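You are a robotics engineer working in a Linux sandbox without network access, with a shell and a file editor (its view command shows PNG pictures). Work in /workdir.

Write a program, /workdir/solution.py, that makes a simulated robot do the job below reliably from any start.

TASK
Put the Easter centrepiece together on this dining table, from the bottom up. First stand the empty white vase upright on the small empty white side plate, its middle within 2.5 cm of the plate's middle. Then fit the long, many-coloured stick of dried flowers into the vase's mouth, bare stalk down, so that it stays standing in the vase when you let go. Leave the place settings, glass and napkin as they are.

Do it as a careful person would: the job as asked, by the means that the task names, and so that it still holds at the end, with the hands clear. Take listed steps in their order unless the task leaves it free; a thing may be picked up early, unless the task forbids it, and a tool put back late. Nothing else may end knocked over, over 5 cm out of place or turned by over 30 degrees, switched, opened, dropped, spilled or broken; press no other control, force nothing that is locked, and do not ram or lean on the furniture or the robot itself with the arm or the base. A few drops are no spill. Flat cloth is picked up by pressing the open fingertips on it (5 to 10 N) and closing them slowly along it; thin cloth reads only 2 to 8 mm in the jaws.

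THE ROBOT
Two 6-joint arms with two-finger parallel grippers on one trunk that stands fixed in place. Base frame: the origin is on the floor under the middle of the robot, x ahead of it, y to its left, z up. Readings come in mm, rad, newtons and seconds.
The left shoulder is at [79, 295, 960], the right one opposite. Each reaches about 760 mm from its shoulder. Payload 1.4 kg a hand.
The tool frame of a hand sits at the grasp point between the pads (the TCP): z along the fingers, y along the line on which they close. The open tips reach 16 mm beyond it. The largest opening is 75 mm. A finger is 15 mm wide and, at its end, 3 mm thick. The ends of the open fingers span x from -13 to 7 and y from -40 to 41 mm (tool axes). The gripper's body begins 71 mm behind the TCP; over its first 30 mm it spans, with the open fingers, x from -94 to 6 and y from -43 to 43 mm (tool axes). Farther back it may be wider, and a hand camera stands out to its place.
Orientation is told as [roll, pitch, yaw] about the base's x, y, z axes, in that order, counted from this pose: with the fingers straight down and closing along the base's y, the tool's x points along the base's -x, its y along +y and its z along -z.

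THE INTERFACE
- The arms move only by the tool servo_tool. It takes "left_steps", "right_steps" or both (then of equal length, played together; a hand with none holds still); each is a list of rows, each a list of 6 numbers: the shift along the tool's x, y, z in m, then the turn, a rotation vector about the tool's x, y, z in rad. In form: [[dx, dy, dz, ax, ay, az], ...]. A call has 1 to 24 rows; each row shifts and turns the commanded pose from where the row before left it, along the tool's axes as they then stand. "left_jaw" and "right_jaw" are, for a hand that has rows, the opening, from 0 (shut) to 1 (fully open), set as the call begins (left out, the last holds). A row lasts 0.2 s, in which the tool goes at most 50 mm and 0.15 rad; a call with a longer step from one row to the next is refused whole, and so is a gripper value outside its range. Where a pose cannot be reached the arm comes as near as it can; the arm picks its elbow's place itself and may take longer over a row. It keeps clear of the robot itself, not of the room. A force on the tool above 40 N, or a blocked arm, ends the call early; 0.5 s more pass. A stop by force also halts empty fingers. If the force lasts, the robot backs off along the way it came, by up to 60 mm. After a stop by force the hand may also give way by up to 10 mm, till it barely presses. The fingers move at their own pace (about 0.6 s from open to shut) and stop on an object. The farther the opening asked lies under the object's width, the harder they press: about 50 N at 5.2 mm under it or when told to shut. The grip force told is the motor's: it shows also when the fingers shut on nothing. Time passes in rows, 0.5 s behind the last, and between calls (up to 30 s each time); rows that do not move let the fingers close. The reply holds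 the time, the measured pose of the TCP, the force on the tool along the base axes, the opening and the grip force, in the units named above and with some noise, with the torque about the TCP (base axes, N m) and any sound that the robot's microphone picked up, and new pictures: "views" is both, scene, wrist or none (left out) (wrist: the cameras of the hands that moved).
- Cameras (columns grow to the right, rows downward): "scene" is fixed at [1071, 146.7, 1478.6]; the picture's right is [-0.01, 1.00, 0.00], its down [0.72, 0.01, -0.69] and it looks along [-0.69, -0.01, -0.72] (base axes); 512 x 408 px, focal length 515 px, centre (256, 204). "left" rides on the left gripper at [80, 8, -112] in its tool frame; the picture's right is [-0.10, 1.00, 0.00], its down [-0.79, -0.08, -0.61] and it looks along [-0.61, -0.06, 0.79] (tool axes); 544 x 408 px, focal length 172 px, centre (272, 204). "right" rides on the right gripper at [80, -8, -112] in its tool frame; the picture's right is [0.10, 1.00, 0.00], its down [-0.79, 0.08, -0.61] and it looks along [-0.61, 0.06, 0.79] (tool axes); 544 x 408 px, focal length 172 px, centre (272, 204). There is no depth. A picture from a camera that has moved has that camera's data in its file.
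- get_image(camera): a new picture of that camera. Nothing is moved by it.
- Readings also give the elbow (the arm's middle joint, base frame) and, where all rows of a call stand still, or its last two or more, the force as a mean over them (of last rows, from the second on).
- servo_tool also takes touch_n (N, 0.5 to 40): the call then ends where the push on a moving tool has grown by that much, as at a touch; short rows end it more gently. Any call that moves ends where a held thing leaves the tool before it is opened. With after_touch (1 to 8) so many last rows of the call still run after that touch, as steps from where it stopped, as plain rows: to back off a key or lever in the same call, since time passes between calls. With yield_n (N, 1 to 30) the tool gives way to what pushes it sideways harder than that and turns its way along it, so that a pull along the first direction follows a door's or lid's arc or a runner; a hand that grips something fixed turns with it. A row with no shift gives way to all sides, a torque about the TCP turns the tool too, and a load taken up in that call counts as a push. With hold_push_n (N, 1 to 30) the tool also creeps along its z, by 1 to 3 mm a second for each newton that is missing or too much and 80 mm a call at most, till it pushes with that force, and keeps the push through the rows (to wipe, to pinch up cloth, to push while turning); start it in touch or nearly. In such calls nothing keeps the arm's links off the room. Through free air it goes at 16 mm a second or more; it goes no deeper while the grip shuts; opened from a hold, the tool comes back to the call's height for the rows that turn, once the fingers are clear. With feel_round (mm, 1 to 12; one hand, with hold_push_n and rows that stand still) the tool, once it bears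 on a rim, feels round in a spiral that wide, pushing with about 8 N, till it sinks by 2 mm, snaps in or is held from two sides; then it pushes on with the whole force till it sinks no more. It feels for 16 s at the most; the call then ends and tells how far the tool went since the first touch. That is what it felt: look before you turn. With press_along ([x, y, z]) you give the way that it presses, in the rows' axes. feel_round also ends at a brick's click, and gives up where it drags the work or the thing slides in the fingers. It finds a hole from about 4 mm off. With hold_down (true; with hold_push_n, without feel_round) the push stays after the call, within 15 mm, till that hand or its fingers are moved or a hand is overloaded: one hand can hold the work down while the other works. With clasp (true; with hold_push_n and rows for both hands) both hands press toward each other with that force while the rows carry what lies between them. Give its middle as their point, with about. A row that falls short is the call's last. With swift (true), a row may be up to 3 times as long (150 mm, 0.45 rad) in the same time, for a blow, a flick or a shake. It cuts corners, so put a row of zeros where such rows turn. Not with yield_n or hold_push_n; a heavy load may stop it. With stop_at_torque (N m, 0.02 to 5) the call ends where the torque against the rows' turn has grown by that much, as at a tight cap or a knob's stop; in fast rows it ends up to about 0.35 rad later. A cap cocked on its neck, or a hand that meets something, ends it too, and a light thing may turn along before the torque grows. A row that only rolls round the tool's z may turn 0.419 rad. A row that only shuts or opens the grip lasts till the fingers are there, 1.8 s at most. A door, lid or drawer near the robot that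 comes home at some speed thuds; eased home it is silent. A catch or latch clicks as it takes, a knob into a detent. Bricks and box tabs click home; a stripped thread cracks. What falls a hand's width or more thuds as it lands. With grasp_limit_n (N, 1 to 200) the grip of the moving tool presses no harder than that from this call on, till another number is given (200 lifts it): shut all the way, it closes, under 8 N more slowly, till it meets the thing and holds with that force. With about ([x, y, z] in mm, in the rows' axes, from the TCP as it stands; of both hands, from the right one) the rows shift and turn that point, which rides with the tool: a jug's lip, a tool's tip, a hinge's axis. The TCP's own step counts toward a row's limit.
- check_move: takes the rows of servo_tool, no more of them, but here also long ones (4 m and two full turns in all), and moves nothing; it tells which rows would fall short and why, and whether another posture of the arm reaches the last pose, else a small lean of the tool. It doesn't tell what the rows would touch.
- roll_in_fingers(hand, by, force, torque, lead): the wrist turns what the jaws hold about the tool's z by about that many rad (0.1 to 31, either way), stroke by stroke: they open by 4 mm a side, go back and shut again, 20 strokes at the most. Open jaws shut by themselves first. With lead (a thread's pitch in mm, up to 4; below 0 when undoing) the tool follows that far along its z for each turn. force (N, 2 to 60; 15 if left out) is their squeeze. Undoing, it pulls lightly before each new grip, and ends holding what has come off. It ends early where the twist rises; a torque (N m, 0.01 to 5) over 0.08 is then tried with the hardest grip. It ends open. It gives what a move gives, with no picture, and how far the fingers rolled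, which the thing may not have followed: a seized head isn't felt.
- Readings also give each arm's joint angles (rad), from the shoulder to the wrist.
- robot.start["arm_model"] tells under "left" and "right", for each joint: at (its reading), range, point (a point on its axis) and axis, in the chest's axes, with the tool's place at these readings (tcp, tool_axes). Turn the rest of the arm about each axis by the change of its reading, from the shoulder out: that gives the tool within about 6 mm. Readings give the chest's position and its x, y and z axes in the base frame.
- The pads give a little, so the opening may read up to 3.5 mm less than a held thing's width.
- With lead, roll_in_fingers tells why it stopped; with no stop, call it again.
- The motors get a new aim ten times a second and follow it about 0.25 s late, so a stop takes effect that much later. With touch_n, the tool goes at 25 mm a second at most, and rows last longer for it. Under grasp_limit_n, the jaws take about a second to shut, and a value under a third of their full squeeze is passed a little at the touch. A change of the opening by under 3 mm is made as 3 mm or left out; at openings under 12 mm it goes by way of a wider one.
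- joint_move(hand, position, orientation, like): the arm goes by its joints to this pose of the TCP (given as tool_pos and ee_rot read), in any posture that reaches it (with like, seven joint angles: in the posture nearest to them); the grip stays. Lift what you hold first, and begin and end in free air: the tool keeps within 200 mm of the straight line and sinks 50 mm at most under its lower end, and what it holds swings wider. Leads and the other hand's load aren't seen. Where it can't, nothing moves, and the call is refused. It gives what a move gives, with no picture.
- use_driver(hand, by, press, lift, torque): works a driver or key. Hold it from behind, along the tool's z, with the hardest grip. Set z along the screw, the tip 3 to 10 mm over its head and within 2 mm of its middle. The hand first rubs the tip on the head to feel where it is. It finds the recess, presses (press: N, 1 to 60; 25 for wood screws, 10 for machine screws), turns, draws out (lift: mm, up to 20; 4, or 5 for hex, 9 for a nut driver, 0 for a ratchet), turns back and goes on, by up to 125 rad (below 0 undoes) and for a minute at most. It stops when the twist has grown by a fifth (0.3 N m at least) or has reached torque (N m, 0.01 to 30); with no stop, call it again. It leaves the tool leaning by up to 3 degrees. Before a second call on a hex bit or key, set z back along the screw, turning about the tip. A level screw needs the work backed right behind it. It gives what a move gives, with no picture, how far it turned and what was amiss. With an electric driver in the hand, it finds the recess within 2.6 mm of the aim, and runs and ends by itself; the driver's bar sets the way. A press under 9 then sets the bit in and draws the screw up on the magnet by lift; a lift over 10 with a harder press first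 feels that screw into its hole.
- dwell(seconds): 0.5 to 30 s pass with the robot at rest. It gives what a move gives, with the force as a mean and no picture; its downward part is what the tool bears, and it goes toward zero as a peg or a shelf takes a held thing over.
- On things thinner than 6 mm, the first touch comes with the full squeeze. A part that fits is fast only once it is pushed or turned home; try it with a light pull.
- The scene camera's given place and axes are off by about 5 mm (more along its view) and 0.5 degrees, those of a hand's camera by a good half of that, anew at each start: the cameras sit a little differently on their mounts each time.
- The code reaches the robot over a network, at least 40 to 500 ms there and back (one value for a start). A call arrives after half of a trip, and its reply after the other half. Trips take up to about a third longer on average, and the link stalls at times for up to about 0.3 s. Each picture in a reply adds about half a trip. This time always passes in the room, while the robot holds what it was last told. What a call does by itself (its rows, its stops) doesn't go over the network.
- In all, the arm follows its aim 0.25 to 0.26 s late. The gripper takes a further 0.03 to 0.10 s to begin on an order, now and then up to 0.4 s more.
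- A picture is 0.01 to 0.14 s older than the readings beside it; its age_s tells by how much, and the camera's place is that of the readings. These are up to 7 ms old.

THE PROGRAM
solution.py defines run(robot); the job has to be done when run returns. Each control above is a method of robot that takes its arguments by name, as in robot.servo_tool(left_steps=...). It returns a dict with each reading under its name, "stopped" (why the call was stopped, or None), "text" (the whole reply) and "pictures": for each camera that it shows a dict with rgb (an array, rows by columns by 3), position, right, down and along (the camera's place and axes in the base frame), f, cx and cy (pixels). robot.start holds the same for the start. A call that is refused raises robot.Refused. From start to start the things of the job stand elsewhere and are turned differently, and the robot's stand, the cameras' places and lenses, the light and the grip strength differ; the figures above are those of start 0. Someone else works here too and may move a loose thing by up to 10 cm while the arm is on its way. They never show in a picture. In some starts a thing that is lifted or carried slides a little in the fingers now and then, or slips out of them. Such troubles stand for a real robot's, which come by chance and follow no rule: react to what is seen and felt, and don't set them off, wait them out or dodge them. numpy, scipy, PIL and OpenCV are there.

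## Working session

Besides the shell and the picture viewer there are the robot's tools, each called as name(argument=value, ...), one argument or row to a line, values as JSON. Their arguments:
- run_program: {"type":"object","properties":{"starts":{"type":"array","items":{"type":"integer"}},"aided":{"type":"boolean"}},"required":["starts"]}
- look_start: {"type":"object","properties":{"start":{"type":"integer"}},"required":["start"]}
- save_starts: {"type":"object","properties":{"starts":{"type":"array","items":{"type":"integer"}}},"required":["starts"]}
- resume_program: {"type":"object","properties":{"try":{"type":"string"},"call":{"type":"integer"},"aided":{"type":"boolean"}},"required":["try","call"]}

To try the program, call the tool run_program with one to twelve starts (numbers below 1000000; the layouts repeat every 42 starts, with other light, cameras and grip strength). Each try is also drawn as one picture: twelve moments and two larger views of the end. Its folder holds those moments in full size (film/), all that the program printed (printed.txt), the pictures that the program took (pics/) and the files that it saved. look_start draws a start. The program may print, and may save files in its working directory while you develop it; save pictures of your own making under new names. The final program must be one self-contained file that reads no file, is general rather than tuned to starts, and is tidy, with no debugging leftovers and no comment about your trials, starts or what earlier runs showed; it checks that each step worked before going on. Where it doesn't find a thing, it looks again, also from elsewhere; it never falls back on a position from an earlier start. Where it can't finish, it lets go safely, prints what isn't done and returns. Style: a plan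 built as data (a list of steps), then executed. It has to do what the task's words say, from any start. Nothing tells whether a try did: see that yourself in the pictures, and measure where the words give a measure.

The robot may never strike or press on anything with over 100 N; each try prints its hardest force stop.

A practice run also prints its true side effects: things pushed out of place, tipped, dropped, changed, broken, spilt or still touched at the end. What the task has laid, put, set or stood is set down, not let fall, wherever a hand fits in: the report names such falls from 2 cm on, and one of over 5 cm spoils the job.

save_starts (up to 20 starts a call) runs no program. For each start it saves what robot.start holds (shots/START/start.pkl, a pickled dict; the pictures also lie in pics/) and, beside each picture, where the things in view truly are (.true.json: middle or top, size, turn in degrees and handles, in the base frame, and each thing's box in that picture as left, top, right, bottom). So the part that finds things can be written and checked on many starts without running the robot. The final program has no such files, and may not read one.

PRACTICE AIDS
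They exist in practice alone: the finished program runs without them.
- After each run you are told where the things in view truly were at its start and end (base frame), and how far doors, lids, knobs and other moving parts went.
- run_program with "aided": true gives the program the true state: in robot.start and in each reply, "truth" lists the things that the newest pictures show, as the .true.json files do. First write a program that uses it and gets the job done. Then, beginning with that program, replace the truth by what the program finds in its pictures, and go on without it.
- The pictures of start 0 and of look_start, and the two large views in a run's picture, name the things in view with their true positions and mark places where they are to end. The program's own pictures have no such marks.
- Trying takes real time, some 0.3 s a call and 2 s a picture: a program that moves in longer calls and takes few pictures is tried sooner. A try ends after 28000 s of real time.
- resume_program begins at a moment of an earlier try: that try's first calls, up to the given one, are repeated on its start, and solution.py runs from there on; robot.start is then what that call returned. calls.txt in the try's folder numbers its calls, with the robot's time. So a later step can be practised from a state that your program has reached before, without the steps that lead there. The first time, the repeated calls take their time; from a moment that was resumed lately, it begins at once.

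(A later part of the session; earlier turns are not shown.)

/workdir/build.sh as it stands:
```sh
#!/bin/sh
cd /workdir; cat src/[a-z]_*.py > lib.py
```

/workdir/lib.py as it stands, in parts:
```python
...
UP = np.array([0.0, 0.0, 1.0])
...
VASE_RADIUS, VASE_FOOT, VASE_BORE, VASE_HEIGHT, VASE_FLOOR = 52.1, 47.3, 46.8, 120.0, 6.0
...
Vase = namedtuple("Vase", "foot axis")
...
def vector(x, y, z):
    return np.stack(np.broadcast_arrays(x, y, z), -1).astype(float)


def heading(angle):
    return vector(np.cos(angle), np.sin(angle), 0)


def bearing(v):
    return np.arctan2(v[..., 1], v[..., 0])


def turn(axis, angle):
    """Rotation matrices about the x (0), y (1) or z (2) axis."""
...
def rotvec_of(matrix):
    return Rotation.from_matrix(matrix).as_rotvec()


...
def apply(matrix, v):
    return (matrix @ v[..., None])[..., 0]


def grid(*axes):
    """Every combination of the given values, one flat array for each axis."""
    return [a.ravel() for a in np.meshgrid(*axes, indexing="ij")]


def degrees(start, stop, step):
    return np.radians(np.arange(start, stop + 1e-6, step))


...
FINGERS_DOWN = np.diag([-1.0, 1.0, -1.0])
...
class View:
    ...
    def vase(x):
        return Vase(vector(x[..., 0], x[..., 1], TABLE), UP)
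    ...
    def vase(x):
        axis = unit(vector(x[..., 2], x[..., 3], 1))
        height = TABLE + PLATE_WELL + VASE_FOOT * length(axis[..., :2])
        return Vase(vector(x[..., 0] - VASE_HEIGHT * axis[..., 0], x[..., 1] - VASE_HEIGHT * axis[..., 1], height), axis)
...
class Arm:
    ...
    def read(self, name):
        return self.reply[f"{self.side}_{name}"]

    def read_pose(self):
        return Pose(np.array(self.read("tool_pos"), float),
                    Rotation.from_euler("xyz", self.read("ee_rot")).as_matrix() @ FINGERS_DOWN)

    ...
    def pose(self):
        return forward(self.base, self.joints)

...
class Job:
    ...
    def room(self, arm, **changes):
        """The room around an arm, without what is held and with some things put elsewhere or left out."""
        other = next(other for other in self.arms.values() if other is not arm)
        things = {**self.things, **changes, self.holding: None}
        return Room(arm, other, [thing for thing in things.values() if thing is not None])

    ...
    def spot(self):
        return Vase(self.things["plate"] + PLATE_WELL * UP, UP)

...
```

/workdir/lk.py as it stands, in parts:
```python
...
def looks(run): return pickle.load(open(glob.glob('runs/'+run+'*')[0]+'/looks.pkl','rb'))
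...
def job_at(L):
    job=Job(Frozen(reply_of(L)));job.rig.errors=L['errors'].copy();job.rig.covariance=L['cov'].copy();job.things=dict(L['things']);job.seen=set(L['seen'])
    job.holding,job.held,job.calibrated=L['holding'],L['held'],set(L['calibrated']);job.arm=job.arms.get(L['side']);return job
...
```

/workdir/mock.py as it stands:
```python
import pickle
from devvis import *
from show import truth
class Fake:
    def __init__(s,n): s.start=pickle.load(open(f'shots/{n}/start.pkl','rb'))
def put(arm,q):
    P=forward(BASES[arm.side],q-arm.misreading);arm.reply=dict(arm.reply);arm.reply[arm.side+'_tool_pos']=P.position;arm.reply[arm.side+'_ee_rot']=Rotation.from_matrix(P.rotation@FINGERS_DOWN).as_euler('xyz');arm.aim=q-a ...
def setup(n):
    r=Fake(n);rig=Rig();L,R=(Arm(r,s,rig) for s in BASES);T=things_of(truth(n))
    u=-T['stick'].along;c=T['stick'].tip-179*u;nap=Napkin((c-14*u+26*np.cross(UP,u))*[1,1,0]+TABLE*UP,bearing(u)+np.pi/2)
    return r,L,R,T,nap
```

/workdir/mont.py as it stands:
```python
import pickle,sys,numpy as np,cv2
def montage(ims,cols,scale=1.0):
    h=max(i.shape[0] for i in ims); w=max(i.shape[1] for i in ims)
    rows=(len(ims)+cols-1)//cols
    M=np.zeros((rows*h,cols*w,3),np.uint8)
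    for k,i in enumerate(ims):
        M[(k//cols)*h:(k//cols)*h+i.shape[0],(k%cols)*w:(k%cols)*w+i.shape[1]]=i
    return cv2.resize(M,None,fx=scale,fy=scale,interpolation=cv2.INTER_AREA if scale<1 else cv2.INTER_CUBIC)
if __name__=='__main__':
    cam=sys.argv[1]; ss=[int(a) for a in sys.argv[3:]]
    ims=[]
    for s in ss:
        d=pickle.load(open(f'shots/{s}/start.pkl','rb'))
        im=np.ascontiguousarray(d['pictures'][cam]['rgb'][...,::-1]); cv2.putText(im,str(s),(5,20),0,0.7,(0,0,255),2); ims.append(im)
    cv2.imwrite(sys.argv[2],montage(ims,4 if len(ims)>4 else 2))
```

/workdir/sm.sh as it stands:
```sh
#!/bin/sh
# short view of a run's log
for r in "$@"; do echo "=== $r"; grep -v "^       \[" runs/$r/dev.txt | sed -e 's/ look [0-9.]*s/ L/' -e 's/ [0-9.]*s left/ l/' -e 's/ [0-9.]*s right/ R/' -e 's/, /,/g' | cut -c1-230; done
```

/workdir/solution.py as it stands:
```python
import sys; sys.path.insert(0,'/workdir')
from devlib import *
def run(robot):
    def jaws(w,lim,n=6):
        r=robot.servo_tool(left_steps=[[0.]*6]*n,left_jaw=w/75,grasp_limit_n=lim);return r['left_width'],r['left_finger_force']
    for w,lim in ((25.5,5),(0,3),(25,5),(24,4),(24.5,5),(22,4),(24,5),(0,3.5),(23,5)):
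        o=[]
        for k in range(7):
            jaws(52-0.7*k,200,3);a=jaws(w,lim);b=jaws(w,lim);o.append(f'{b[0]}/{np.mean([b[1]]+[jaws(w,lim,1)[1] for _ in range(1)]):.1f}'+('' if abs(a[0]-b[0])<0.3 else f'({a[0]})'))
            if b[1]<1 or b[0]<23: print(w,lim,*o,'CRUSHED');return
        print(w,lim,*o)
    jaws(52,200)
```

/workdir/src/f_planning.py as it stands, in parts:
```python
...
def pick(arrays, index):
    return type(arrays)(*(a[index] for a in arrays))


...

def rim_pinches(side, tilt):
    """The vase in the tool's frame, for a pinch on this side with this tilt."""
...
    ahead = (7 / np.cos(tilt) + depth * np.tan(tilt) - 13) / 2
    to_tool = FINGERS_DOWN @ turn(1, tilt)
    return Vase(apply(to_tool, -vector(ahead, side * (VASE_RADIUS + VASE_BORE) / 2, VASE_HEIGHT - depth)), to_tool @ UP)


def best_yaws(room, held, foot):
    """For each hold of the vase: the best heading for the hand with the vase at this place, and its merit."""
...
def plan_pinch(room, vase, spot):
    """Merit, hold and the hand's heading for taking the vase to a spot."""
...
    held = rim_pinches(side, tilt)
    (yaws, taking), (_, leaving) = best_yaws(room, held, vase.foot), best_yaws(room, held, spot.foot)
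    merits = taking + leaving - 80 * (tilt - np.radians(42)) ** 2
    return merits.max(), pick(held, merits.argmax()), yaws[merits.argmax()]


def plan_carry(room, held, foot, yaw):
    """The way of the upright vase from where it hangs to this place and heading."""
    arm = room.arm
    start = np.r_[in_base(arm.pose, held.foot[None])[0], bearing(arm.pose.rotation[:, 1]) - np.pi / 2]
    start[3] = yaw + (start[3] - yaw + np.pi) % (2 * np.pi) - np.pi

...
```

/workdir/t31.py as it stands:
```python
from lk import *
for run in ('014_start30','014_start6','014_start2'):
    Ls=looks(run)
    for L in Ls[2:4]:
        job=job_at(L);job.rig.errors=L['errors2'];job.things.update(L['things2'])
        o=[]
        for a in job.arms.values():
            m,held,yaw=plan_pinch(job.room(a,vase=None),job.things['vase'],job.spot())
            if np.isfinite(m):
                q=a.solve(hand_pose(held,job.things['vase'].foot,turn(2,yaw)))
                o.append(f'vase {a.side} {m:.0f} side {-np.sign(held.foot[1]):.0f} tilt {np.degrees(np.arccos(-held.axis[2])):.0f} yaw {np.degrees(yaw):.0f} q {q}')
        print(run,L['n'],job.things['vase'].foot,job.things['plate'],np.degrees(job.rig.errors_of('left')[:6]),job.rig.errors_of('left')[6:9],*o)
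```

```bash
cd /workdir && cat > t32.py <<'EOF'
from lk import *
for run in sys.argv[1:]:
    print(run)
    for L in looks(run):
        job=job_at(L);a=job.arms['left'];o=[]
        for e in (L['errors'],L['errors2']):
            job.rig.errors=e;o.append(np.round(a.pose.position-a.read_pose().position).astype(int))
        rv=np.degrees(rotvec_of(a.pose.rotation@a.read_pose().rotation.T))
        print(L['n'],(L['holding'] or '-')[0],np.round(a.read_pose().position).astype(int),'tilt %.0f'%np.degrees(np.arccos(-a.read_pose().rotation[2,2])),'pred',o[0],'after',o[1],'rot',np.round(rv,1),'dq',np.round(np.degrees(e[15:21]),1),np.round(e[21:24]).astype(int))
EOF
python3 t32.py 014_start6 014_start2 012_start0 | tr -s ' '
```

```text
014_start6
1 - [292 162 978] tilt 0 pred [0 0 0] after [0 2 2] rot [3.6 3.7 3. ] dq [0.2 0.4 1.1 3.5 1.5 2.8] [15 -9 5]
4 - [468 308 948] tilt 48 pred [ 3 -11 -2] after [ 11 -12 5] rot [-3.3 7.7 1.5] dq [-0.1 0.2 1.5 5. -0.4 2.2] [27 -4 5]
6 - [392 26 882] tilt 25 pred [ 4 13 -4] after [ 8 20 -5] rot [4.6 5.5 1.4] dq [ 0.2 0.3 2.3 5.1 -0.3 1.3] [31 -3 8]
8 - [406 26 832] tilt 26 pred [ 6 21 -6] after [ 7 20 -5] rot [4.8 5.7 1.3] dq [ 0.3 0. 1.7 6.2 -0.1 1.1] [32 -6 5]
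22 - [499 27 885] tilt 27 pred [ 7 15 -6] after [ 0 14 -6] rot [4.4 6.8 1.3] dq [ 0.3 -0. 0.2 8.3 -0.1 1.2] [28 -7 -1]
24 - [430 318 938] tilt 49 pred [ 7 -16 10] after [ 14 -10 10] rot [-3.9 7.8 1.1] dq [ 0.1 0.1 -0.6 8.1 -0.6 1.4] [31 -1 -4]
26 - [665 -27 990] tilt 68 pred [ 13 6 -28] after [ -5 1 -39] rot [ 2.3 9.2 -1. ] dq [-0.8 0.8 -1.6 9.9 -1.2 1.9] [21 3 -9]
30 - [ 641 -8 1070] tilt 67 pred [ -6 2 -38] after [ -8 0 -39] rot [ 2.5 9.5 -1. ] dq [-0.8 0.7 -2. 10.7 -1.3 1.8] [ 20 1 -11]
32 - [473 304 939] tilt 44 pred [ 1 -14 6] after [ 7 -13 0] rot [-4. 8.5 0.7] dq [-0.8 0.1 -3. 10.9 -1.1 1.9] [ 23 1 -23]
34 - [ 676 -14 1002] tilt 71 pred [ -1 -3 -39] after [ -5 0 -40] rot [ 2.1 9.1 -1. ] dq [-0.6 0.1 -2.7 11.3 -1.1 1.7] [ 20 1 -20]
36 - [708 -36 947] tilt 71 pred [ -6 0 -40] after [-12 -3 -40] rot [ 2.3 8.9 -0.6] dq [-0.5 0.9 -3.5 11.4 -0.8 1.6] [ 11 -3 -17]
50 - [690 -12 990] tilt 71 pred [-12 -3 -39] after [-11 -4 -40] rot [ 2.3 9.2 -0.5] dq [-0.5 0.9 -3.4 11.5 -0.7 1.5] [ 11 -4 -17]
52 - [498 304 956] tilt 53 pred [ -2 -14 -5] after [ 6 -13 -8] rot [-3.9 8.5 1.2] dq [ 0.1 0.7 -4.5 11.5 -0.4 1.9] [ 16 -8 -24]
54 - [670 -23 999] tilt 71 pred [ 0 -3 -38] after [ -3 0 -39] rot [2.3 8.8 0.5] dq [ 0.2 0.8 -4.3 12.1 -0.4 1.7] [ 14 -7 -21]
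56 - [702 -47 947] tilt 71 pred [ -5 1 -39] after [-10 -2 -39] rot [2.6 8.6 0.9] dq [ 0.2 1.3 -5. 12.2 0. 1.7] [ 6 -12 -19]
70 - [683 -21 986] tilt 71 pred [-10 -3 -38] after [ -9 -3 -39] rot [2.5 8.8 0.9] dq [ 0.2 1.3 -4.9 12.3 0. 1.6] [ 7 -12 -19]
72 - [493 298 959] tilt 51 pred [ -4 -15 -6] after [ 3 -12 -7] rot [-3.3 8.7 1.2] dq [ 0.1 1.2 -5.6 12.3 -0. 1.8] [ 12 -9 -23]
74 - [663 -31 998] tilt 71 pred [ -2 -2 -36] after [ -2 1 -38] rot [2.5 8.5 0.7] dq [ 0.1 1.3 -5.4 12.6 -0. 1.7] [ 13 -7 -22]
76 - [691 -55 946] tilt 71 pred [ -3 1 -39] after [ -8 -1 -38] rot [2.7 8.3 1. ] dq [ 0.1 1.7 -5.8 12.4 0.3 1.6] [ 7 -9 -20]
83 v [700 -48 939] tilt 71 pred [ -9 0 -38] after [ -9 0 -38] rot [2.6 8.3 1. ] dq [ 0.1 1.7 -5.8 12.4 0.3 1.6] [ 7 -9 -20]
87 v [328 -77 944] tilt 70 pred [ -8 -8 -34] after [ -8 -8 -34] rot [6.1 5.4 1. ] dq [ 0.1 1.7 -5.8 12.4 0.3 1.6] [ -7 -10 -19]
91 v [298 -98 942] tilt 70 pred [ 20 15 -38] after [ 20 15 -38] rot [6.5 4.9 1. ] dq [ 0.1 1.7 -5.8 12.4 0.3 1.6] [ 21 14 -23]
101 - [279 -75 993] tilt 70 pred [ 18 16 -35] after [ 31 13 -37] rot [6.5 5. 1.2] dq [ 0.4 1.7 -6.2 12.9 0.1 1.8] [ 31 8 -27]
103 - [370 320 959] tilt 32 pred [ 9 3 -6] after [ 5 -8 -5] rot [-2.9 8.5 1.7] dq [ 0.5 1. -5.3 12.6 -0. 1.4] [ 30 -1 -25]
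106 - [370 320 959] tilt 32 pred [ 5 -8 -5] after [ 4 -8 -5] rot [-2.9 8.2 1.8] dq [ 0.6 0.8 -5.2 12.4 -0.2 1.4] [ 29 -2 -25]
108 - [370 320 959] tilt 32 pred [ 4 -8 -5] after [ 2 -9 -5] rot [-2.9 7.9 1.9] dq [ 0.8 0.6 -5.1 12.3 -0.2 1.3] [ 27 -4 -26]
122 - [370 320 959] tilt 32 pred [ 2 -9 -5] after [ 2 -9 -4] rot [-2.9 7.9 2. ] dq [ 0.8 0.6 -5.2 12.3 -0.2 1.3] [ 26 -4 -25]
124 - [370 320 959] tilt 32 pred [ 2 -9 -4] after [ 1 -9 -5] rot [-2.8 7.8 2.1] dq [ 0.9 0.6 -5.1 12.2 -0.2 1.3] [ 26 -5 -26]
126 - [401 28 888] tilt 26 pred [ 11 15 -14] after [ 9 23 -15] rot [4.6 6.4 1.8] dq [ 0.8 0.4 -4.5 12.2 -0.2 1.1] [ 27 2 -25]
128 - [414 20 836] tilt 26 pred [ 12 21 -16] after [ 10 23 -15] rot [4.6 6.4 1.8] dq [ 0.8 0.5 -3.6 11.2 -0.1 1.1] [ 27 2 -19]
135 s [420 18 954] tilt 26 pred [ 5 27 -13] after [ 7 25 -16] rot [4.6 6.3 1.9] dq [ 0.9 0.6 -2.8 10.2 -0. 1.1] [ 27 0 -18]
138 s [ 304 -72 1130] tilt 60 pred [ 21 8 -15] after [ 21 8 -15] rot [4.9 7.4 1.5] dq [ 0.9 0.6 -2.8 10.2 -0. 1.1] [ 28 -5 -19]
141 s [ 312 -80 1045] tilt 56 pred [ 7 10 -17] after [ 7 10 -17] rot [5. 7.3 1.5] dq [ 0.9 0.6 -2.7 10.2 -0. 1.1] [ 13 -2 -21]
146 - [ 327 -34 1023] tilt 49 pred [ 7 11 -14] after [ 3 7 -19] rot [4.1 7.5 1.6] dq [ 1. 0.5 -2.7 10.1 -0.1 1. ] [ 12 -6 -26]
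149 - [446 305 982] tilt 58 pred [ 2 -4 -14] after [ 11 -13 -9] rot [-4.9 9. 1.8] dq [ 1. 0.1 -1.7 10.8 -0.6 1.2] [ 24 -12 -22]
014_start2
1 - [311 238 979] tilt 1 pred [0 0 0] after [0 1 2] rot [-0.2 -5.3 2.3] dq [ 0.2 -0.4 -1.2 -3.7 1. 2.1] [-21 3 -2]
4 - [ 430 377 1030] tilt 57 pred [-9 12 12] after [-8 12 10] rot [ 1.4 -2.6 1.8] dq [-0.2 -0.3 -1. -3.4 1.2 2.3] [-19 5 -2]
6 - [662 241 936] tilt 40 pred [-4 4 15] after [ 4 7 11] rot [-0.6 -3.9 1.7] dq [-0.1 -0.4 0.5 -4.3 0.9 1.6] [-10 8 1]
8 - [680 228 887] tilt 41 pred [ 4 7 11] after [ 5 6 10] rot [-0.7 -3.8 1.6] dq [-0.1 -0.4 0.3 -4. 0.9 1.5] [-8 7 -1]
15 v [675 230 879] tilt 39 pred [ 6 6 10] after [ 6 6 10] rot [-0.7 -3.8 1.6] dq [-0.1 -0.4 0.3 -4. 0.9 1.5] [-8 8 -1]
20 v [479 -36 888] tilt 41 pred [ 2 -3 9] after [ 2 -3 9] rot [-3.3 -3.1 1.5] dq [-0.1 -0.4 0.3 -4. 0.9 1.5] [-8 6 -1]
24 v [489 -26 880] tilt 40 pred [ -8 -13 14] after [ -8 -13 14] rot [-3.2 -3.2 1.5] dq [-0.2 -0.4 0.3 -4. 0.9 1.5] [-18 -4 4]
32 - [466 -14 927] tilt 40 pred [-10 -15 15] after [ -7 -14 15] rot [-3.6 -3.2 1.6] dq [-0.1 -0.5 0.1 -3.9 0.7 1.8] [-18 -3 3]
34 - [302 312 923] tilt 21 pred [-4 2 1] after [-5 7 -5] rot [ 2.7 -2.8 1.6] dq [-0.3 -0.4 -0.3 -3.7 1.4 2.1] [-20 1 -2]
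37 - [349 4 875] tilt 20 pred [-12 -11 1] after [-12 -18 4] rot [-3.5 -4.1 1.2] dq [-0.5 -0.3 -1.1 -3.1 1.5 2. ] [-20 -4 -3]
39 - [355 19 816] tilt 20 pred [-10 -19 4] after [-11 -20 3] rot [-3.1 -4.3 1.3] dq [-0.5 -0.1 -1. -3.1 1.7 2. ] [-21 -5 -3]
46 s [359 18 936] tilt 20 pred [-12 -18 3] after [-11 -20 2] rot [-3.2 -4.4 1.2] dq [-0.5 -0. -0.2 -4.2 1.6 2. ] [-20 -7 1]
55 - [349 11 874] tilt 20 pred [ -9 -20 10] after [-11 -18 5] rot [-3.4 -4.1 1.2] dq [-0.5 0. 0.2 -4.6 1.5 2. ] [-19 -5 6]
58 - [299 315 923] tilt 19 pred [-3 2 1] after [-4 5 0] rot [ 2.5 -2.4 1.6] dq [-0.5 0.2 0.2 -4.2 1.6 2.1] [-18 -1 5]
61 - [346 7 874] tilt 20 pred [-11 -13 2] after [-12 -16 2] rot [-3.5 -4.2 1.1] dq [-0.7 0.1 -0.1 -4.4 1.5 2.1] [-20 -1 3]
63 - [356 16 819] tilt 20 pred [-12 -16 2] after [-12 -17 3] rot [-3. -4.2 1.1] dq [-0.7 0.2 -0. -4.3 1.7 2.1] [-20 -3 5]
70 s [358 19 937] tilt 20 pred [-12 -17 3] after [-12 -18 2] rot [-3.2 -4.3 1.1] dq [-0.7 0.2 0.3 -4.8 1.6 2.1] [-20 -3 5]
73 s [ 472 -34 1180] tilt 58 pred [-11 -11 26] after [-11 -11 26] rot [-2.9 -2.5 1.7] dq [-0.7 0.2 0.3 -4.8 1.6 2.1] [-20 0 15]
76 s [ 452 -55 1094] tilt 58 pred [-4 3 19] after [-4 4 19] rot [-3.3 -2.4 1.7] dq [-0.7 0.2 0.3 -4.8 1.6 2.1] [-11 15 7]
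81 - [ 402 -22 1066] tilt 54 pred [-18 5 21] after [-18 5 21] rot [-3.6 -2.4 1.8] dq [-0.7 0.2 0.3 -4.8 1.6 2.1] [-25 16 10]
84 - [482 304 964] tilt 42 pred [-10 17 4] after [-5 2 -3] rot [ 2.1 -2.7 1.2] dq [-0.8 -0.1 0.3 -4.9 1.6 2.2] [-21 1 1]
012_start0
1 - [335 211 978] tilt 0 pred [0 0 0] after [-10 3 4] rot [-0.3 1.3 -1.4] dq [-0. -0.6 0.2 1.6 -0.6 -1.3] [-2 1 1]
4 - [ 416 354 1022] tilt 52 pred [-8 -2 3] after [-9 1 2] rot [ 0.4 0.1 -0.8] dq [-0.2 -0.2 -0.2 1.3 0.1 -1.1] [-6 2 1]
6 - [652 220 957] tilt 43 pred [-10 3 2] after [-9 3 -4] rot [ 0.9 1.2 -1.3] dq [-0.2 0.5 -0.4 1.1 -0.2 -1.3] [-6 4 1]
8 - [679 218 907] tilt 43 pred [-10 3 -4] after [-10 2 -5] rot [ 0.9 1.2 -1.3] dq [-0.2 0.6 -0.5 1.1 -0.2 -1.3] [-6 4 1]
17 v [440 -82 907] tilt 43 pred [-9 4 -4] after [-9 5 -4] rot [ 1.6 0.6 -1.3] dq [-0.2 0.6 -0.5 1.1 -0.2 -1.3] [-6 4 1]
24 - [408 -62 962] tilt 44 pred [-9 5 -3] after [-9 6 -5] rot [ 1.9 0.7 -1.4] dq [-0.2 0.6 -0.2 1.2 -0.3 -1.4] [-6 4 1]
26 - [301 294 920] tilt 31 pred [-10 2 2] after [-9 1 3] rot [-1.4 0.3 -1.4] dq [-0.1 0.5 -0.2 1.2 -0.7 -1.8] [-5 4 1]
29 - [310 -42 874] tilt 10 pred [-9 6 -2] after [-5 5 2] rot [ 1.6 0.7 -1.8] dq [-0.1 0.5 -0.8 1.7 0.2 -1.7] [-4 3 1]
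31 - [308 -34 816] tilt 9 pred [-5 4 1] after [-5 4 1] rot [ 1.8 0.7 -1.9] dq [-0.2 0.7 -1.1 2. 0.2 -1.8] [-4 3 1]
37 s [311 -34 936] tilt 9 pred [-5 5 1] after [-4 2 1] rot [ 1.3 0.6 -2.1] dq [-0.2 0.8 -0.6 0.9 0.1 -1.9] [-4 2 3]
40 s [ 451 -85 1207] tilt 70 pred [-3 1 -3] after [-3 1 -3] rot [ 1.7 -0.7 -0.7] dq [-0.2 0.8 -0.6 0.9 0.1 -1.9] [-4 2 3]
46 - [ 406 -69 1082] tilt 58 pred [-3 2 -1] after [-3 2 -1] rot [ 1.8 -0.6 -1.1] dq [-0.2 0.8 -0.6 0.9 0.1 -1.9] [-4 2 3]
49 - [478 278 968] tilt 34 pred [-5 2 0] after [-6 1 1] rot [ 0. 0.1 -1.8] dq [-0.2 0.6 -0.6 1.1 -0.2 -1.9] [-4 2 3]
```

```bash
cd /workdir && python3 - <<'EOF'
def sub(f,a,b,n=1):
    s=open(f).read();assert s.count(a)>=1,(f,a);open(f,'w').write(s.replace(a,b,n))
f='src/f_planning.py'
sub(f,'''def rim_pinches(side, tilt):
    """The vase in the tool's frame, for a pinch on this side with this tilt."""
    depth = np.interp(tilt, np.radians([30, 45, 58, 66, 75]), [27, 23, 17, 13, 8])
    ahead = (7 / np.cos(tilt) + depth * np.tan(tilt) - 13) / 2
    to_tool = FINGERS_DOWN @ turn(1, tilt)
    return Vase(apply(to_tool, -vector(ahead, side * (VASE_RADIUS + VASE_BORE) / 2, VASE_HEIGHT - depth)), to_tool @ UP)
''','''def rim_pinches():
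    """The vase in the tool's frame for each pinch, and how awkward that pinch is."""
    tilts = np.r_[degrees(27, 75, 3), np.radians([75, 75])]
    depths = np.r_[np.interp(tilts[:-2], np.radians([30, 45, 58, 66, 75]), [27, 23, 17, 13, 8]), 5, 2]
    side, k = grid([-1, 1], np.arange(len(tilts)))
    tilt, depth = tilts[k], depths[k]
    ahead = (7 / np.cos(tilt) + depth * np.tan(tilt) - 13) / 2
    to_tool = FINGERS_DOWN @ turn(1, tilt)
    foot = apply(to_tool, -vector(ahead, side * (VASE_RADIUS + VASE_BORE) / 2, VASE_HEIGHT - depth))
    return Vase(foot, to_tool @ UP), 80 * (tilt - np.radians(42)) ** 2 + 5 * np.maximum(8 - depth, 0)
''')
sub(f,'''    """Merit, hold and the hand's heading for taking the vase to a spot."""
    side, tilt = grid([-1, 1], degrees(27, 75, 3))
    held = rim_pinches(side, tilt)
    (yaws, taking), (_, leaving) = best_yaws(room, held, vase.foot), best_yaws(room, held, spot.foot)
    merits = taking + leaving - 80 * (tilt - np.radians(42)) ** 2
    return merits.max(), pick(held, merits.argmax()), yaws[merits.argmax()]
''','''    """Merit, hold and the hand's heading for taking the vase to a spot.

    A vase that seems just too far off is tried all the same, since the arm's reach is only known well from close by.
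    """
    held, awkward = rim_pinches()
    leaving = best_yaws(room, held, spot.foot)[1]
    for shortfall in range(0, 40, 5):
        yaws, taking = best_yaws(room, held, vase.foot - shortfall * heading(bearing(vase.foot - room.arm.base)))
        merits = taking + leaving - awkward - 5 * shortfall
        if np.isfinite(merits.max()):
            break
    return merits.max(), pick(held, merits.argmax()), yaws[merits.argmax()]
''')
EOF
sh build.sh; python3 t31.py; cp dev.py solution.py
```

```text
014_start30 6 [780.19 222.58 760.  ] [558.14 -68.37 760.  ] [-0.2  -0.37 -1.09 -5.12 -1.52 -1.  ] [-26.36  11.54   0.52] vase left -32 side 1 tilt 75 yaw 8 q [-0.1   1.45  0.4  -0.01  0.23  0.06]
014_start30 8 [780.31 223.53 760.  ] [557.37 -67.51 760.  ] [-0.19 -0.57 -1.12 -5.01 -1.15 -0.9 ] [-26.05   9.    -0.75] vase left -31 side 1 tilt 75 yaw 8 q [-0.09  1.43  0.43 -0.02  0.23  0.06]
014_start6 6 [722.51  12.18 760.  ] [349.16 -47.14 760.  ] [ 0.25  0.28  2.28  5.08 -0.28  1.27] [31.49 -3.3   7.7 ] vase left 82 side -1 tilt 60 yaw -39 q [-0.46  1.18  0.81  0.11 -0.2  -0.12] vase right 10 side -1 tilt 75 yaw 11 q [ 0.42  1.38  0.56 -0.1  -0.23 -0.06]
014_start6 8 [722.5  12.4 760. ] [348.53 -46.91 760.  ] [ 0.33  0.05  1.66  6.16 -0.07  1.08] [32.44 -5.65  5.05] vase left 82 side -1 tilt 60 yaw -32 q [-0.48  1.19  0.78  0.12 -0.06 -0.04] vase right 14 side -1 tilt 75 yaw 11 q [ 0.42  1.38  0.56 -0.1  -0.23 -0.06]
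014_start2 6 [688.88 283.04 760.  ] [487.31   3.12 760.  ] [-0.11 -0.42  0.54 -4.32  0.9   1.62] [-9.66  7.51  0.68] vase left 90 side -1 tilt 45 yaw -10 q [-0.11  1.09  0.81  0.45 -0.04 -0.04]
014_start2 8 [689.39 283.78 760.  ] [486.91   2.97 760.  ] [-0.11 -0.43  0.33 -3.98  0.88  1.54] [-8.29  7.48 -0.7 ] vase left 90 side -1 tilt 45 yaw -10 q [-0.11  1.09  0.82  0.45 -0.04 -0.04]
```

run_program(
  starts=[30,6,3],
  aided=true,
)

```text
start 30: the program ran to its end; ended at 168 s after 63 calls; force stops 0; side effects: none; picture: runs/017_start30/film.png
truly, at the start (base frame, mm): vase middle [781.0, 228.0, 820.0], turned -137.0 degrees; side plate middle [559.0, -64.0, 768.0], turned 135.0 degrees; dried flower palm middle [500.0, 12.0, 775.0], turned -135.0 degrees; soup spoon middle [277.0, 223.0, 766.0], turned -42.0 degrees; tall glass middle [423.0, 76.0, 828.0], turned 135.0 degrees; soup plate middle [452.0, 322.0, 784.0], turned 126.0 degrees; boiled egg half middle [466.0, 309.0, 777.0], turned 39.0 degrees; folded daffodil napkin middle [444.0, 45.0, 837.0], turned -133.0 degrees; glass charger plate middle [453.0, 325.0, 770.0], turned -154.0 degrees; sausage slice middle [457.0, 353.0, 773.0], turned 135.0 degrees; fork middle [561.0, 498.0, 766.0], turned -48.0 degrees
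truly, at the end (base frame, mm): vase middle [560.0, -65.0, 824.0], turned -130.0 degrees; side plate middle [558.0, -64.0, 768.0], turned 135.0 degrees; dried flower palm middle [508.0, -75.0, 928.0], turned -164.0 degrees; vase top [560.0, -65.0, 770.0], turned -130.0 degrees; boiled egg half middle [466.0, 309.0, 777.0], turned 39.0 degrees; soup plate middle [452.0, 322.0, 784.0], turned 126.0 degrees; glass charger plate middle [453.0, 325.0, 770.0], turned -154.0 degrees; sausage slice middle [457.0, 353.0, 773.0], turned 135.0 degrees; tall glass middle [423.0, 76.0, 828.0], turned 135.0 degrees; folded daffodil napkin middle [434.0, 55.0, 837.0], turned -132.0 degrees; soup spoon middle [277.0, 223.0, 766.0], turned -42.0 degrees; fork middle [561.0, 498.0, 766.0], turned -48.0 degrees; fork middle [753.0, -262.0, 766.0], turned 137.0 degrees

start 6: the program ran to its end; ended at 353 s after 163 calls; force stops 0; side effects: none; picture: runs/017_start6/film.png
truly, at the start (base frame, mm): vase middle [726.0, 18.0, 820.0], turned -8.0 degrees; side plate middle [350.0, -40.0, 768.0], turned 90.0 degrees; dried flower palm middle [362.0, 55.0, 775.0], turned -180.0 degrees; tall glass middle [352.0, 155.0, 828.0], turned 90.0 degrees; folded daffodil napkin middle [346.0, 117.0, 837.0], turned -178.0 degrees; soup spoon middle [353.0, 362.0, 766.0], turned -87.0 degrees; fork middle [348.0, -317.0, 766.0], turned 92.0 degrees; boiled egg half middle [548.0, 289.0, 777.0], turned -6.0 degrees; soup plate middle [547.0, 308.0, 784.0], turned 81.0 degrees; soup plate middle [552.0, -270.0, 784.0], turned -115.0 degrees; glass charger plate middle [550.0, -270.0, 770.0], turned 73.0 degrees; boiled egg half middle [549.0, -291.0, 777.0],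 turned -2.0 degrees; glass charger plate middle [550.0, 310.0, 770.0], turned 161.0 degrees; sausage slice middle [572.0, -252.0, 773.0], turned 90.0 degrees; sausage slice middle [573.0, 327.0, 773.0], turned 90.0 degrees
truly, at the end (base frame, mm): vase middle [354.0, -40.0, 824.0], turned 8.0 degrees; side plate middle [350.0, -40.0, 768.0], turned 90.0 degrees; dried flower palm middle [339.0, 8.0, 928.0], turned 103.0 degrees; vase top [354.0, -40.0, 770.0], turned 8.0 degrees; soup spoon middle [353.0, 362.0, 766.0], turned -87.0 degrees; soup plate middle [547.0, 308.0, 784.0], turned 81.0 degrees; boiled egg half middle [548.0, 289.0, 777.0], turned -6.0 degrees; glass charger plate middle [550.0, 310.0, 770.0], turned 161.0 degrees; tall glass middle [352.0, 155.0, 828.0], turned 90.0 degrees; sausage slice middle [573.0, 327.0, 773.0], turned 90.0 degrees; folded daffodil napkin middle [347.0, 142.0, 837.0], turned -179.0 degrees; fork middle [348.0, -317.0, 766.0], turned 92.0 degrees; boiled egg half middle [549.0, -291.0, 777.0], turned -2.0 degrees; soup plate middle [552.0, -270.0, 784.0], turned -115.0 degrees; glass charger plate middle [550.0, -270.0, 770.0], turned 73.0 degrees; sausage slice middle [572.0, -252.0, 773.0], turned 90.0 degrees
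Setback: the vase is no longer where it was
Setback: stopped in row 7 (right hand): the held thing left the tool; the commanded pose is now the measured one
Setback: stopped in row 8 (left hand): the held thing left the tool; the commanded pose is now the measured one

start 3: the program ran to its end; ended at 197 s after 77 calls; force stops 0; side effects: easter palm on the floor; picture: runs/017_start3/film.png
truly, at the start (base frame, mm): vase middle [731.0, 263.0, 820.0], turned -29.0 degrees; side plate middle [523.0, -28.0, 768.0], turned 135.0 degrees; dried flower palm middle [464.0, 47.0, 775.0], turned -135.0 degrees; tall glass middle [387.0, 111.0, 828.0], turned 135.0 degrees; soup spoon middle [242.0, 258.0, 766.0], turned -42.0 degrees; folded daffodil napkin middle [409.0, 80.0, 837.0], turned -133.0 degrees; boiled egg half middle [430.0, 344.0, 777.0], turned 39.0 degrees; soup plate middle [417.0, 357.0, 784.0], turned 126.0 degrees; glass charger plate middle [417.0, 361.0, 770.0], turned -154.0 degrees; sausage slice middle [422.0, 388.0, 773.0], turned 135.0 degrees; fork middle [525.0, 534.0, 766.0], turned -48.0 degrees
truly, at the end (base frame, mm): vase middle [527.0, -28.0, 824.0], turned -34.0 degrees; side plate middle [523.0, -28.0, 768.0], turned 135.0 degrees; dried flower palm middle [138.0, -239.0, 15.0], turned 51.0 degrees; soup plate middle [417.0, 357.0, 784.0], turned 126.0 degrees; sausage slice middle [422.0, 388.0, 773.0], turned 135.0 degrees; glass charger plate middle [417.0, 361.0, 770.0], turned -154.0 degrees; boiled egg half middle [430.0, 344.0, 777.0], turned 39.0 degrees; soup spoon middle [242.0, 258.0, 766.0], turned -42.0 degrees; tall glass middle [387.0, 111.0, 828.0], turned 135.0 degrees;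 fork middle [718.0, -226.0, 766.0], turned 137.0 degrees; folded daffodil napkin middle [406.0, 83.0, 837.0], turned -133.0 degrees; fork middle [525.0, 534.0, 766.0], turned -48.0 degrees
Setback: stopped in row 8 (left hand): the held thing left the tool; the commanded pose is now the measured one
Giving up: not in sight: stick
Not done: stand the flower stick in the vase
```

```bash
cd /workdir && ./sm.sh 017_start3 017_start30
```

```text
=== 017_start3
#1 t=2 L plate 0.94 [522,-31,768] err [-1,-3,0] | stick 0.80 [462,43,776] err [-2,-4,0] | vase 0.84 [730,260,820] err [-1,-3,0] 
#4 t=15 L plate 0.94 [521,-33,768] err [-2,-5,0] | stick 0.69 [462,41,776] err [-2,-6,0] | vase 0.84 [728,259,820] err [-3,-4,0] 
#4 t=15 survey [432,51] 137 0.36 [0.23] [409.0,80.0,837.0] [[497,357,1038],[393,-269,941]]
#6 t=24 L plate 0.92 [521,-33,768] err [-2,-5,0] | stick 0.79 [461,42,776] err [-3,-5,0] | vase 0.78 [728,259,820] err [-3,-4,0] 
#8 t=29 L plate 0.93 [522,-34,768] err [-1,-6,0] | stick 0.80 [461,41,776] err [-3,-6,0] | vase 0.64 [728,259,820] err [-3,-4,0] 
#10 t=34 approach l tcp [716,208,860] miss [0,-1,0] q [-0.09,1.19,0.68,0.42,-0.29,-0.24] w 52.0 g 0.1 F [-11.5,0.9,-0.1]
       hold [85,49,54] [-0.78,0.0,-0.63] tilt 51
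#12 t=37 close_on l tcp [719,211,862] miss [3,2,2] q [-0.09,1.2,0.66,0.42,-0.28,-0.24] w 12.0 g 50.4 F [-5.1,1.7,1.1]
#15 t=41 L plate 0.94 [522,-34,768] err [-1,-6,0] | stick 0.80 [461,42,776] err [-3,-5,0] 
       HELD [0.6  0.46 0.31] [ 0.    0.01 -0.03] [-1. -7. -0. -2. -5. -2.] depth 21 w 11.9 tilt 3 [705,252,846] err [-4,-6,1] 2 [782.0,907.0]
#15 t=41 lift_vase l tcp [699,210,886] miss [-4,0,-12] q [-0.08,1.09,0.74,0.48,-0.29,-0.24] w 11.9 g 49.5 F [10.4,-0.6,-4.5]
#20 t=53 L plate 0.69 [522,-34,768] err [-1,-6,0] | stick 0.75 [461,42,776] err [-3,-5,0] 
       HELD [0.62 0.47 0.48] [ 0.   -0.23 -0.  ] [-1. -0.  4.  5.  1.  2.] depth 19 w 7.5 tilt 13 [539,-38,859] err [-1,-6,3] 13 [783.0,928.0]
#24 t=64 L plate 0.71 [522,-34,768] err [-1,-6,0] | stick 0.74 [461,42,776] err [-3,-5,0] 
       HELD [0.63 0.48 0.49] [ 0. -0. -0.] [-0.  0. -0. -0. -1. -2.] depth 20 w 7.5 tilt 1 [522,-36,860] err [-1,-6,3] 1 [796.0,918.0]
#24 t=64 carry_vase l tcp [513,-78,900] miss [0,0,2] q [-0.74,0.93,0.89,0.68,0.24,0.28] w 7.5 g 49.9 F [6.0,-5.9,-3.4]
#29 t=73 release l tcp [513,-77,860] miss [-1,-1,-1] q [-0.74,0.95,1.0,0.56,0.25,0.28] w 51.5 g 0.1 F [0.4,-0.2,1.4]
#32 t=77 L plate 0.70 [521,-34,768] err [-2,-6,0] | stick 0.73 [461,42,776] err [-3,-5,0] | vase 0.82 [525,-33,825] err [-2,-5,1] tilt 1/0 
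#34 t=85 L plate 0.70 [521,-34,768] err [-2,-6,0] | stick 0.72 [461,41,776] err [-3,-6,0] | vase 0.86 [525,-33,825] err [-2,-5,1] tilt 2/0 
#34 t=85 survey [432,51] 137 0.36 [0.23] [409.0,80.0,837.0] [[341,278,924],[394,-269,940]]
#37 t=98 L plate 0.70 [521,-33,768] err [-2,-5,0] | stick 0.73 [461,41,776] err [-3,-6,0] | vase 0.82 [524,-33,825] err [-3,-5,1] tilt 1/0 
#39 t=102 L plate 0.72 [521,-33,768] err [-2,-5,0] | stick 0.54 [461,41,776] err [-3,-6,0] | vase 0.89 [525,-32,825] err [-2,-4,1] tilt 1/0 
#41 t=108 approach l tcp [379,-39,787] miss [0,-1,1] q [-1.02,0.9,1.42,0.73,0.38,-1.32] w 51.5 g 0.0 F [0.3,-2.0,1.5]
       hold [272,0,110] [-0.94,0.0,-0.34] tilt 22
#43 t=112 close_on l tcp [379,-37,783] miss [-1,1,-3] q [-1.02,0.91,1.43,0.72,0.38,-1.33] w 26.7 g 4.3 F [-1.4,2.5,-0.1]
#47 t=117 close_on l tcp [379,-37,783] miss [-1,1,-3] q [-1.02,0.91,1.43,0.72,0.38,-1.33] w 28.1 g 2.2 F [-1.2,1.3,1.6]
#52 t=125 close_on l tcp [379,-37,783] miss [0,1,-3] q [-1.02,0.91,1.43,0.72,0.38,-1.33] w 24.3 g 6.3 F [-0.8,0.6,1.3]
   SETBACK stopped in row 8 (left hand): the held thing left the tool; the commanded pose is now the measured one
#61 t=139 back_out l tcp [348,-47,993] miss [-1,1,0] q [-1.09,0.72,0.9,1.46,0.38,-1.25] w 51.8 g 0.0 F [-0.7,2.5,-0.5]
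#62 t=140 L plate 0.69 [521,-33,768] err [-2,-5,0] | vase 0.88 [524,-32,824] err [-3,-4,0] tilt 0/0 MISSING {'stick': [0.04,0.13,0.05]}
#65 t=153 L plate 0.70 [520,-33,768] err [-3,-5,0] | vase 0.89 [524,-33,825] err [-3,-5,1] tilt 1/0 MISSING {'stick': [0.03,0.15,0.05]}
#68 t=166 L plate 0.71 [521,-35,768] err [-2,-7,0] | vase 0.87 [525,-34,824] err [-2,-6,0] tilt 0/0 MISSING {'stick': [0.07,0.05,0.06]}
#71 t=174 L plate 0.69 [521,-34,768] err [-2,-6,0] | vase 0.86 [525,-33,824] err [-2,-5,0] tilt 0/0 MISSING {'stick': [0.05,0.04,0.06]}
#74 t=187 L plate 0.61 [522,-34,768] err [-1,-6,0] | vase 0.88 [526,-33,824] err [-1,-5,0] tilt 0/0 MISSING {'stick': [0.06,0.07,0.05]}
#77 t=197 L plate 0.66 [522,-34,768] err [-1,-6,0] | vase 0.76 [525,-33,825] err [-2,-5,1] tilt 2/0 MISSING {'stick': [0.04,0.15,0.0]}
=== 017_start30
#1 t=1 L plate 0.87 [559,-64,768] err [0,0,0] | stick 0.75 [499,9,776] err [-1,-3,0] | vase 0.81 [781,231,820] err [0,3,0] 
#4 t=15 L plate 0.86 [559,-67,768] err [0,-3,0] | stick 0.70 [497,8,776] err [-3,-4,0] | vase 0.77 [780,225,820] err [-1,-3,0] 
#4 t=15 survey [468,18] 136 0.45 [0.22] [444.0,45.0,837.0] [[468,321,1036],[419,-301,939]]
#6 t=24 L plate 0.89 [555,-66,768] err [-4,-2,0] | stick 0.78 [493,9,776] err [-7,-3,0] | vase 0.76 [776,227,820] err [-5,-1,0] 
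#8 t=30 L plate 0.89 [555,-66,768] err [-4,-2,0] | stick 0.78 [493,9,776] err [-7,-3,0] | vase 0.69 [776,226,820] err [-5,-2,0] 
#10 t=35 approach l tcp [767,177,878] miss [-1,2,0] q [-0.13,1.32,0.64,-0.11,-0.23,-0.06] w 51.9 g 0.0 F [-11.1,1.7,1.2]
       hold [117,49,20] [-0.97,0.0,-0.26] tilt 75
#12 t=38 close_on l tcp [770,182,883] miss [1,6,5] q [-0.13,1.32,0.62,-0.1,-0.22,-0.07] w 13.5 g 53.9 F [-8.9,2.4,2.3]
#15 t=44 L plate 0.89 [555,-66,768] err [-4,-2,0] | stick 0.77 [492,9,776] err [-8,-3,0] 
       HELD [0.63 0.51 0.26] [ 0.01 -0.04 -0.04] [ 0. -6.  7.  2. -5. -5.] depth -0 w 12.3 tilt 3 [764,217,835] err [-4,-1,-2] 2 [774.0,900.0]
#15 t=44 lift_vase l tcp [753,177,897] miss [-3,1,-16] q [-0.13,1.17,0.83,-0.13,-0.24,-0.07] w 12.3 g 53.9 F [10.3,-0.6,-6.2]
#20 t=57 L plate 0.69 [555,-67,768] err [-4,-3,0] | stick 0.68 [493,9,776] err [-7,-3,0] 
       HELD [0.63 0.42 0.25] [-0.   -0.01  0.01] [-2. -1. -2. -2.  5.  7.] depth 3 w 12.3 tilt 1 [552,-62,874] err [-4,-4,3] 2 [809.0,933.0]
#20 t=57 carry_vase l tcp [559,-105,932] miss [1,0,4] q [-0.84,1.05,0.91,0.06,0.84,0.31] w 12.3 g 54.0 F [0.2,-0.8,-5.5]
#27 t=69 release l tcp [562,-112,881] miss [0,-2,2] q [-0.84,1.15,0.92,-0.04,0.82,0.32] w 52.2 g 0.1 F [-1.4,2.5,2.6]
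#30 t=74 L plate 0.68 [554,-67,768] err [-4,-3,0] | stick 0.75 [492,9,776] err [-8,-3,0] | vase 0.79 [555,-69,826] err [-5,-4,2] tilt 2/0 
#32 t=82 L plate 0.70 [554,-66,768] err [-4,-2,0] | stick 0.76 [494,9,776] err [-6,-3,0] | vase 0.77 [554,-68,826] err [-6,-3,2] tilt 2/0 
#32 t=82 survey [468,18] 136 0.45 [0.22] [444.0,45.0,837.0] [[400,270,917],[416,-302,940]]
#35 t=96 L plate 0.69 [554,-65,768] err [-4,-1,0] | stick 0.68 [494,10,776] err [-6,-2,0] | vase 0.80 [555,-67,826] err [-5,-2,2] tilt 2/0 
#37 t=101 L plate 0.68 [554,-66,768] err [-4,-2,0] | stick 0.64 [494,10,776] err [-6,-2,0] | vase 0.78 [555,-67,826] err [-5,-2,2] tilt 2/0 
#40 t=107 approach l tcp [410,-68,789] miss [1,0,0] q [-0.98,1.02,1.25,0.59,0.41,-1.38] w 51.9 g 0.0 F [-2.7,4.4,1.0]
       hold [272,0,114] [-0.94,0.0,-0.34] tilt 28
#42 t=112 close_on l tcp [410,-68,788] miss [1,0,-2] q [-0.98,1.02,1.25,0.59,0.41,-1.38] w 24.6 g 3.4 F [1.8,-1.4,0.6]
#46 t=119 close_on l tcp [410,-68,788] miss [1,0,-2] q [-0.98,1.03,1.25,0.59,0.41,-1.38] w 23.1 g 6.5 F [-0.1,0.3,0.6]
#49 t=124 L plate 0.72 [553,-65,768] err [-5,-1,0] | vase 0.77 [555,-67,826] err [-5,-2,2] tilt 2/0 
       HELD [0.58 0.1  0.31] [ 0.01 -0.   -0.03] [ 0. -1.  0. -5.  3.  0.] s 295 w 23.1 tilt 89 [454,17,922] err [-8,1,-1] 7 [904.0,941.0]
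#49 t=124 lift_stick l tcp [372,-64,938] miss [-4,3,-4] q [-1.03,0.78,1.1,1.03,0.42,-1.31] w 23.1 g 6.5 F [0.2,-0.1,-2.3]
#52 t=137 L plate 0.72 [552,-65,768] err [-6,-1,0] | vase 0.80 [555,-67,825] err [-5,-2,1] tilt 2/0 
       HELD [0.57 0.12 0.22] [-0.   -0.03  0.02] [ 1. -1. -0.  1.  7.  4.] s 296 w 23.1 tilt 13 [521,-70,1096] err [-1,0,4] 91 [913.0,1270.0]
#52 t=137 raise_stick_over_vase l tcp [488,-64,1209] miss [-1,-1,-9] q [-0.7,0.48,0.93,0.42,-0.03,-0.21] w 23.1 g 6.1 F [3.1,-2.1,-0.1]
#55 t=145 L plate 0.71 [552,-65,768] err [-6,-1,0] | vase 0.77 [554,-67,826] err [-6,-2,2] tilt 2/0 
       HELD [0.54 0.24 0.23] [-0.  0.  0.] [ 1. -1. -2.  0.  2. -0.] s 296 w 23.1 tilt 18 [515,-70,999] err [-4,0,4] 90 [820.0,1170.0]
#58 t=154 release l tcp [449,-82,1035] miss [0,0,-1] q [-0.83,0.4,1.89,-0.61,0.15,-0.4] w 74.7 g 0.1 F [0.4,0.5,0.4]
#60 t=157 L plate 0.72 [552,-65,768] err [-6,-1,0] | stick 0.62 [501,-74,930] err [-7,1,2] | vase 0.69 [555,-66,825] err [-5,-1,1] tilt 1/0 
#63 t=167 L plate 0.72 [552,-65,768] err [-6,-1,0] | stick 0.61 [502,-76,931] err [-6,-1,3] | vase 0.73 [554,-67,826] err [-6,-2,2] tilt 2/0 
#63 t=167 survey [468,18] 136 0.45 [0.22] [434.0,55.0,837.0] [[484,252,981],[422,-334,972]]
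```

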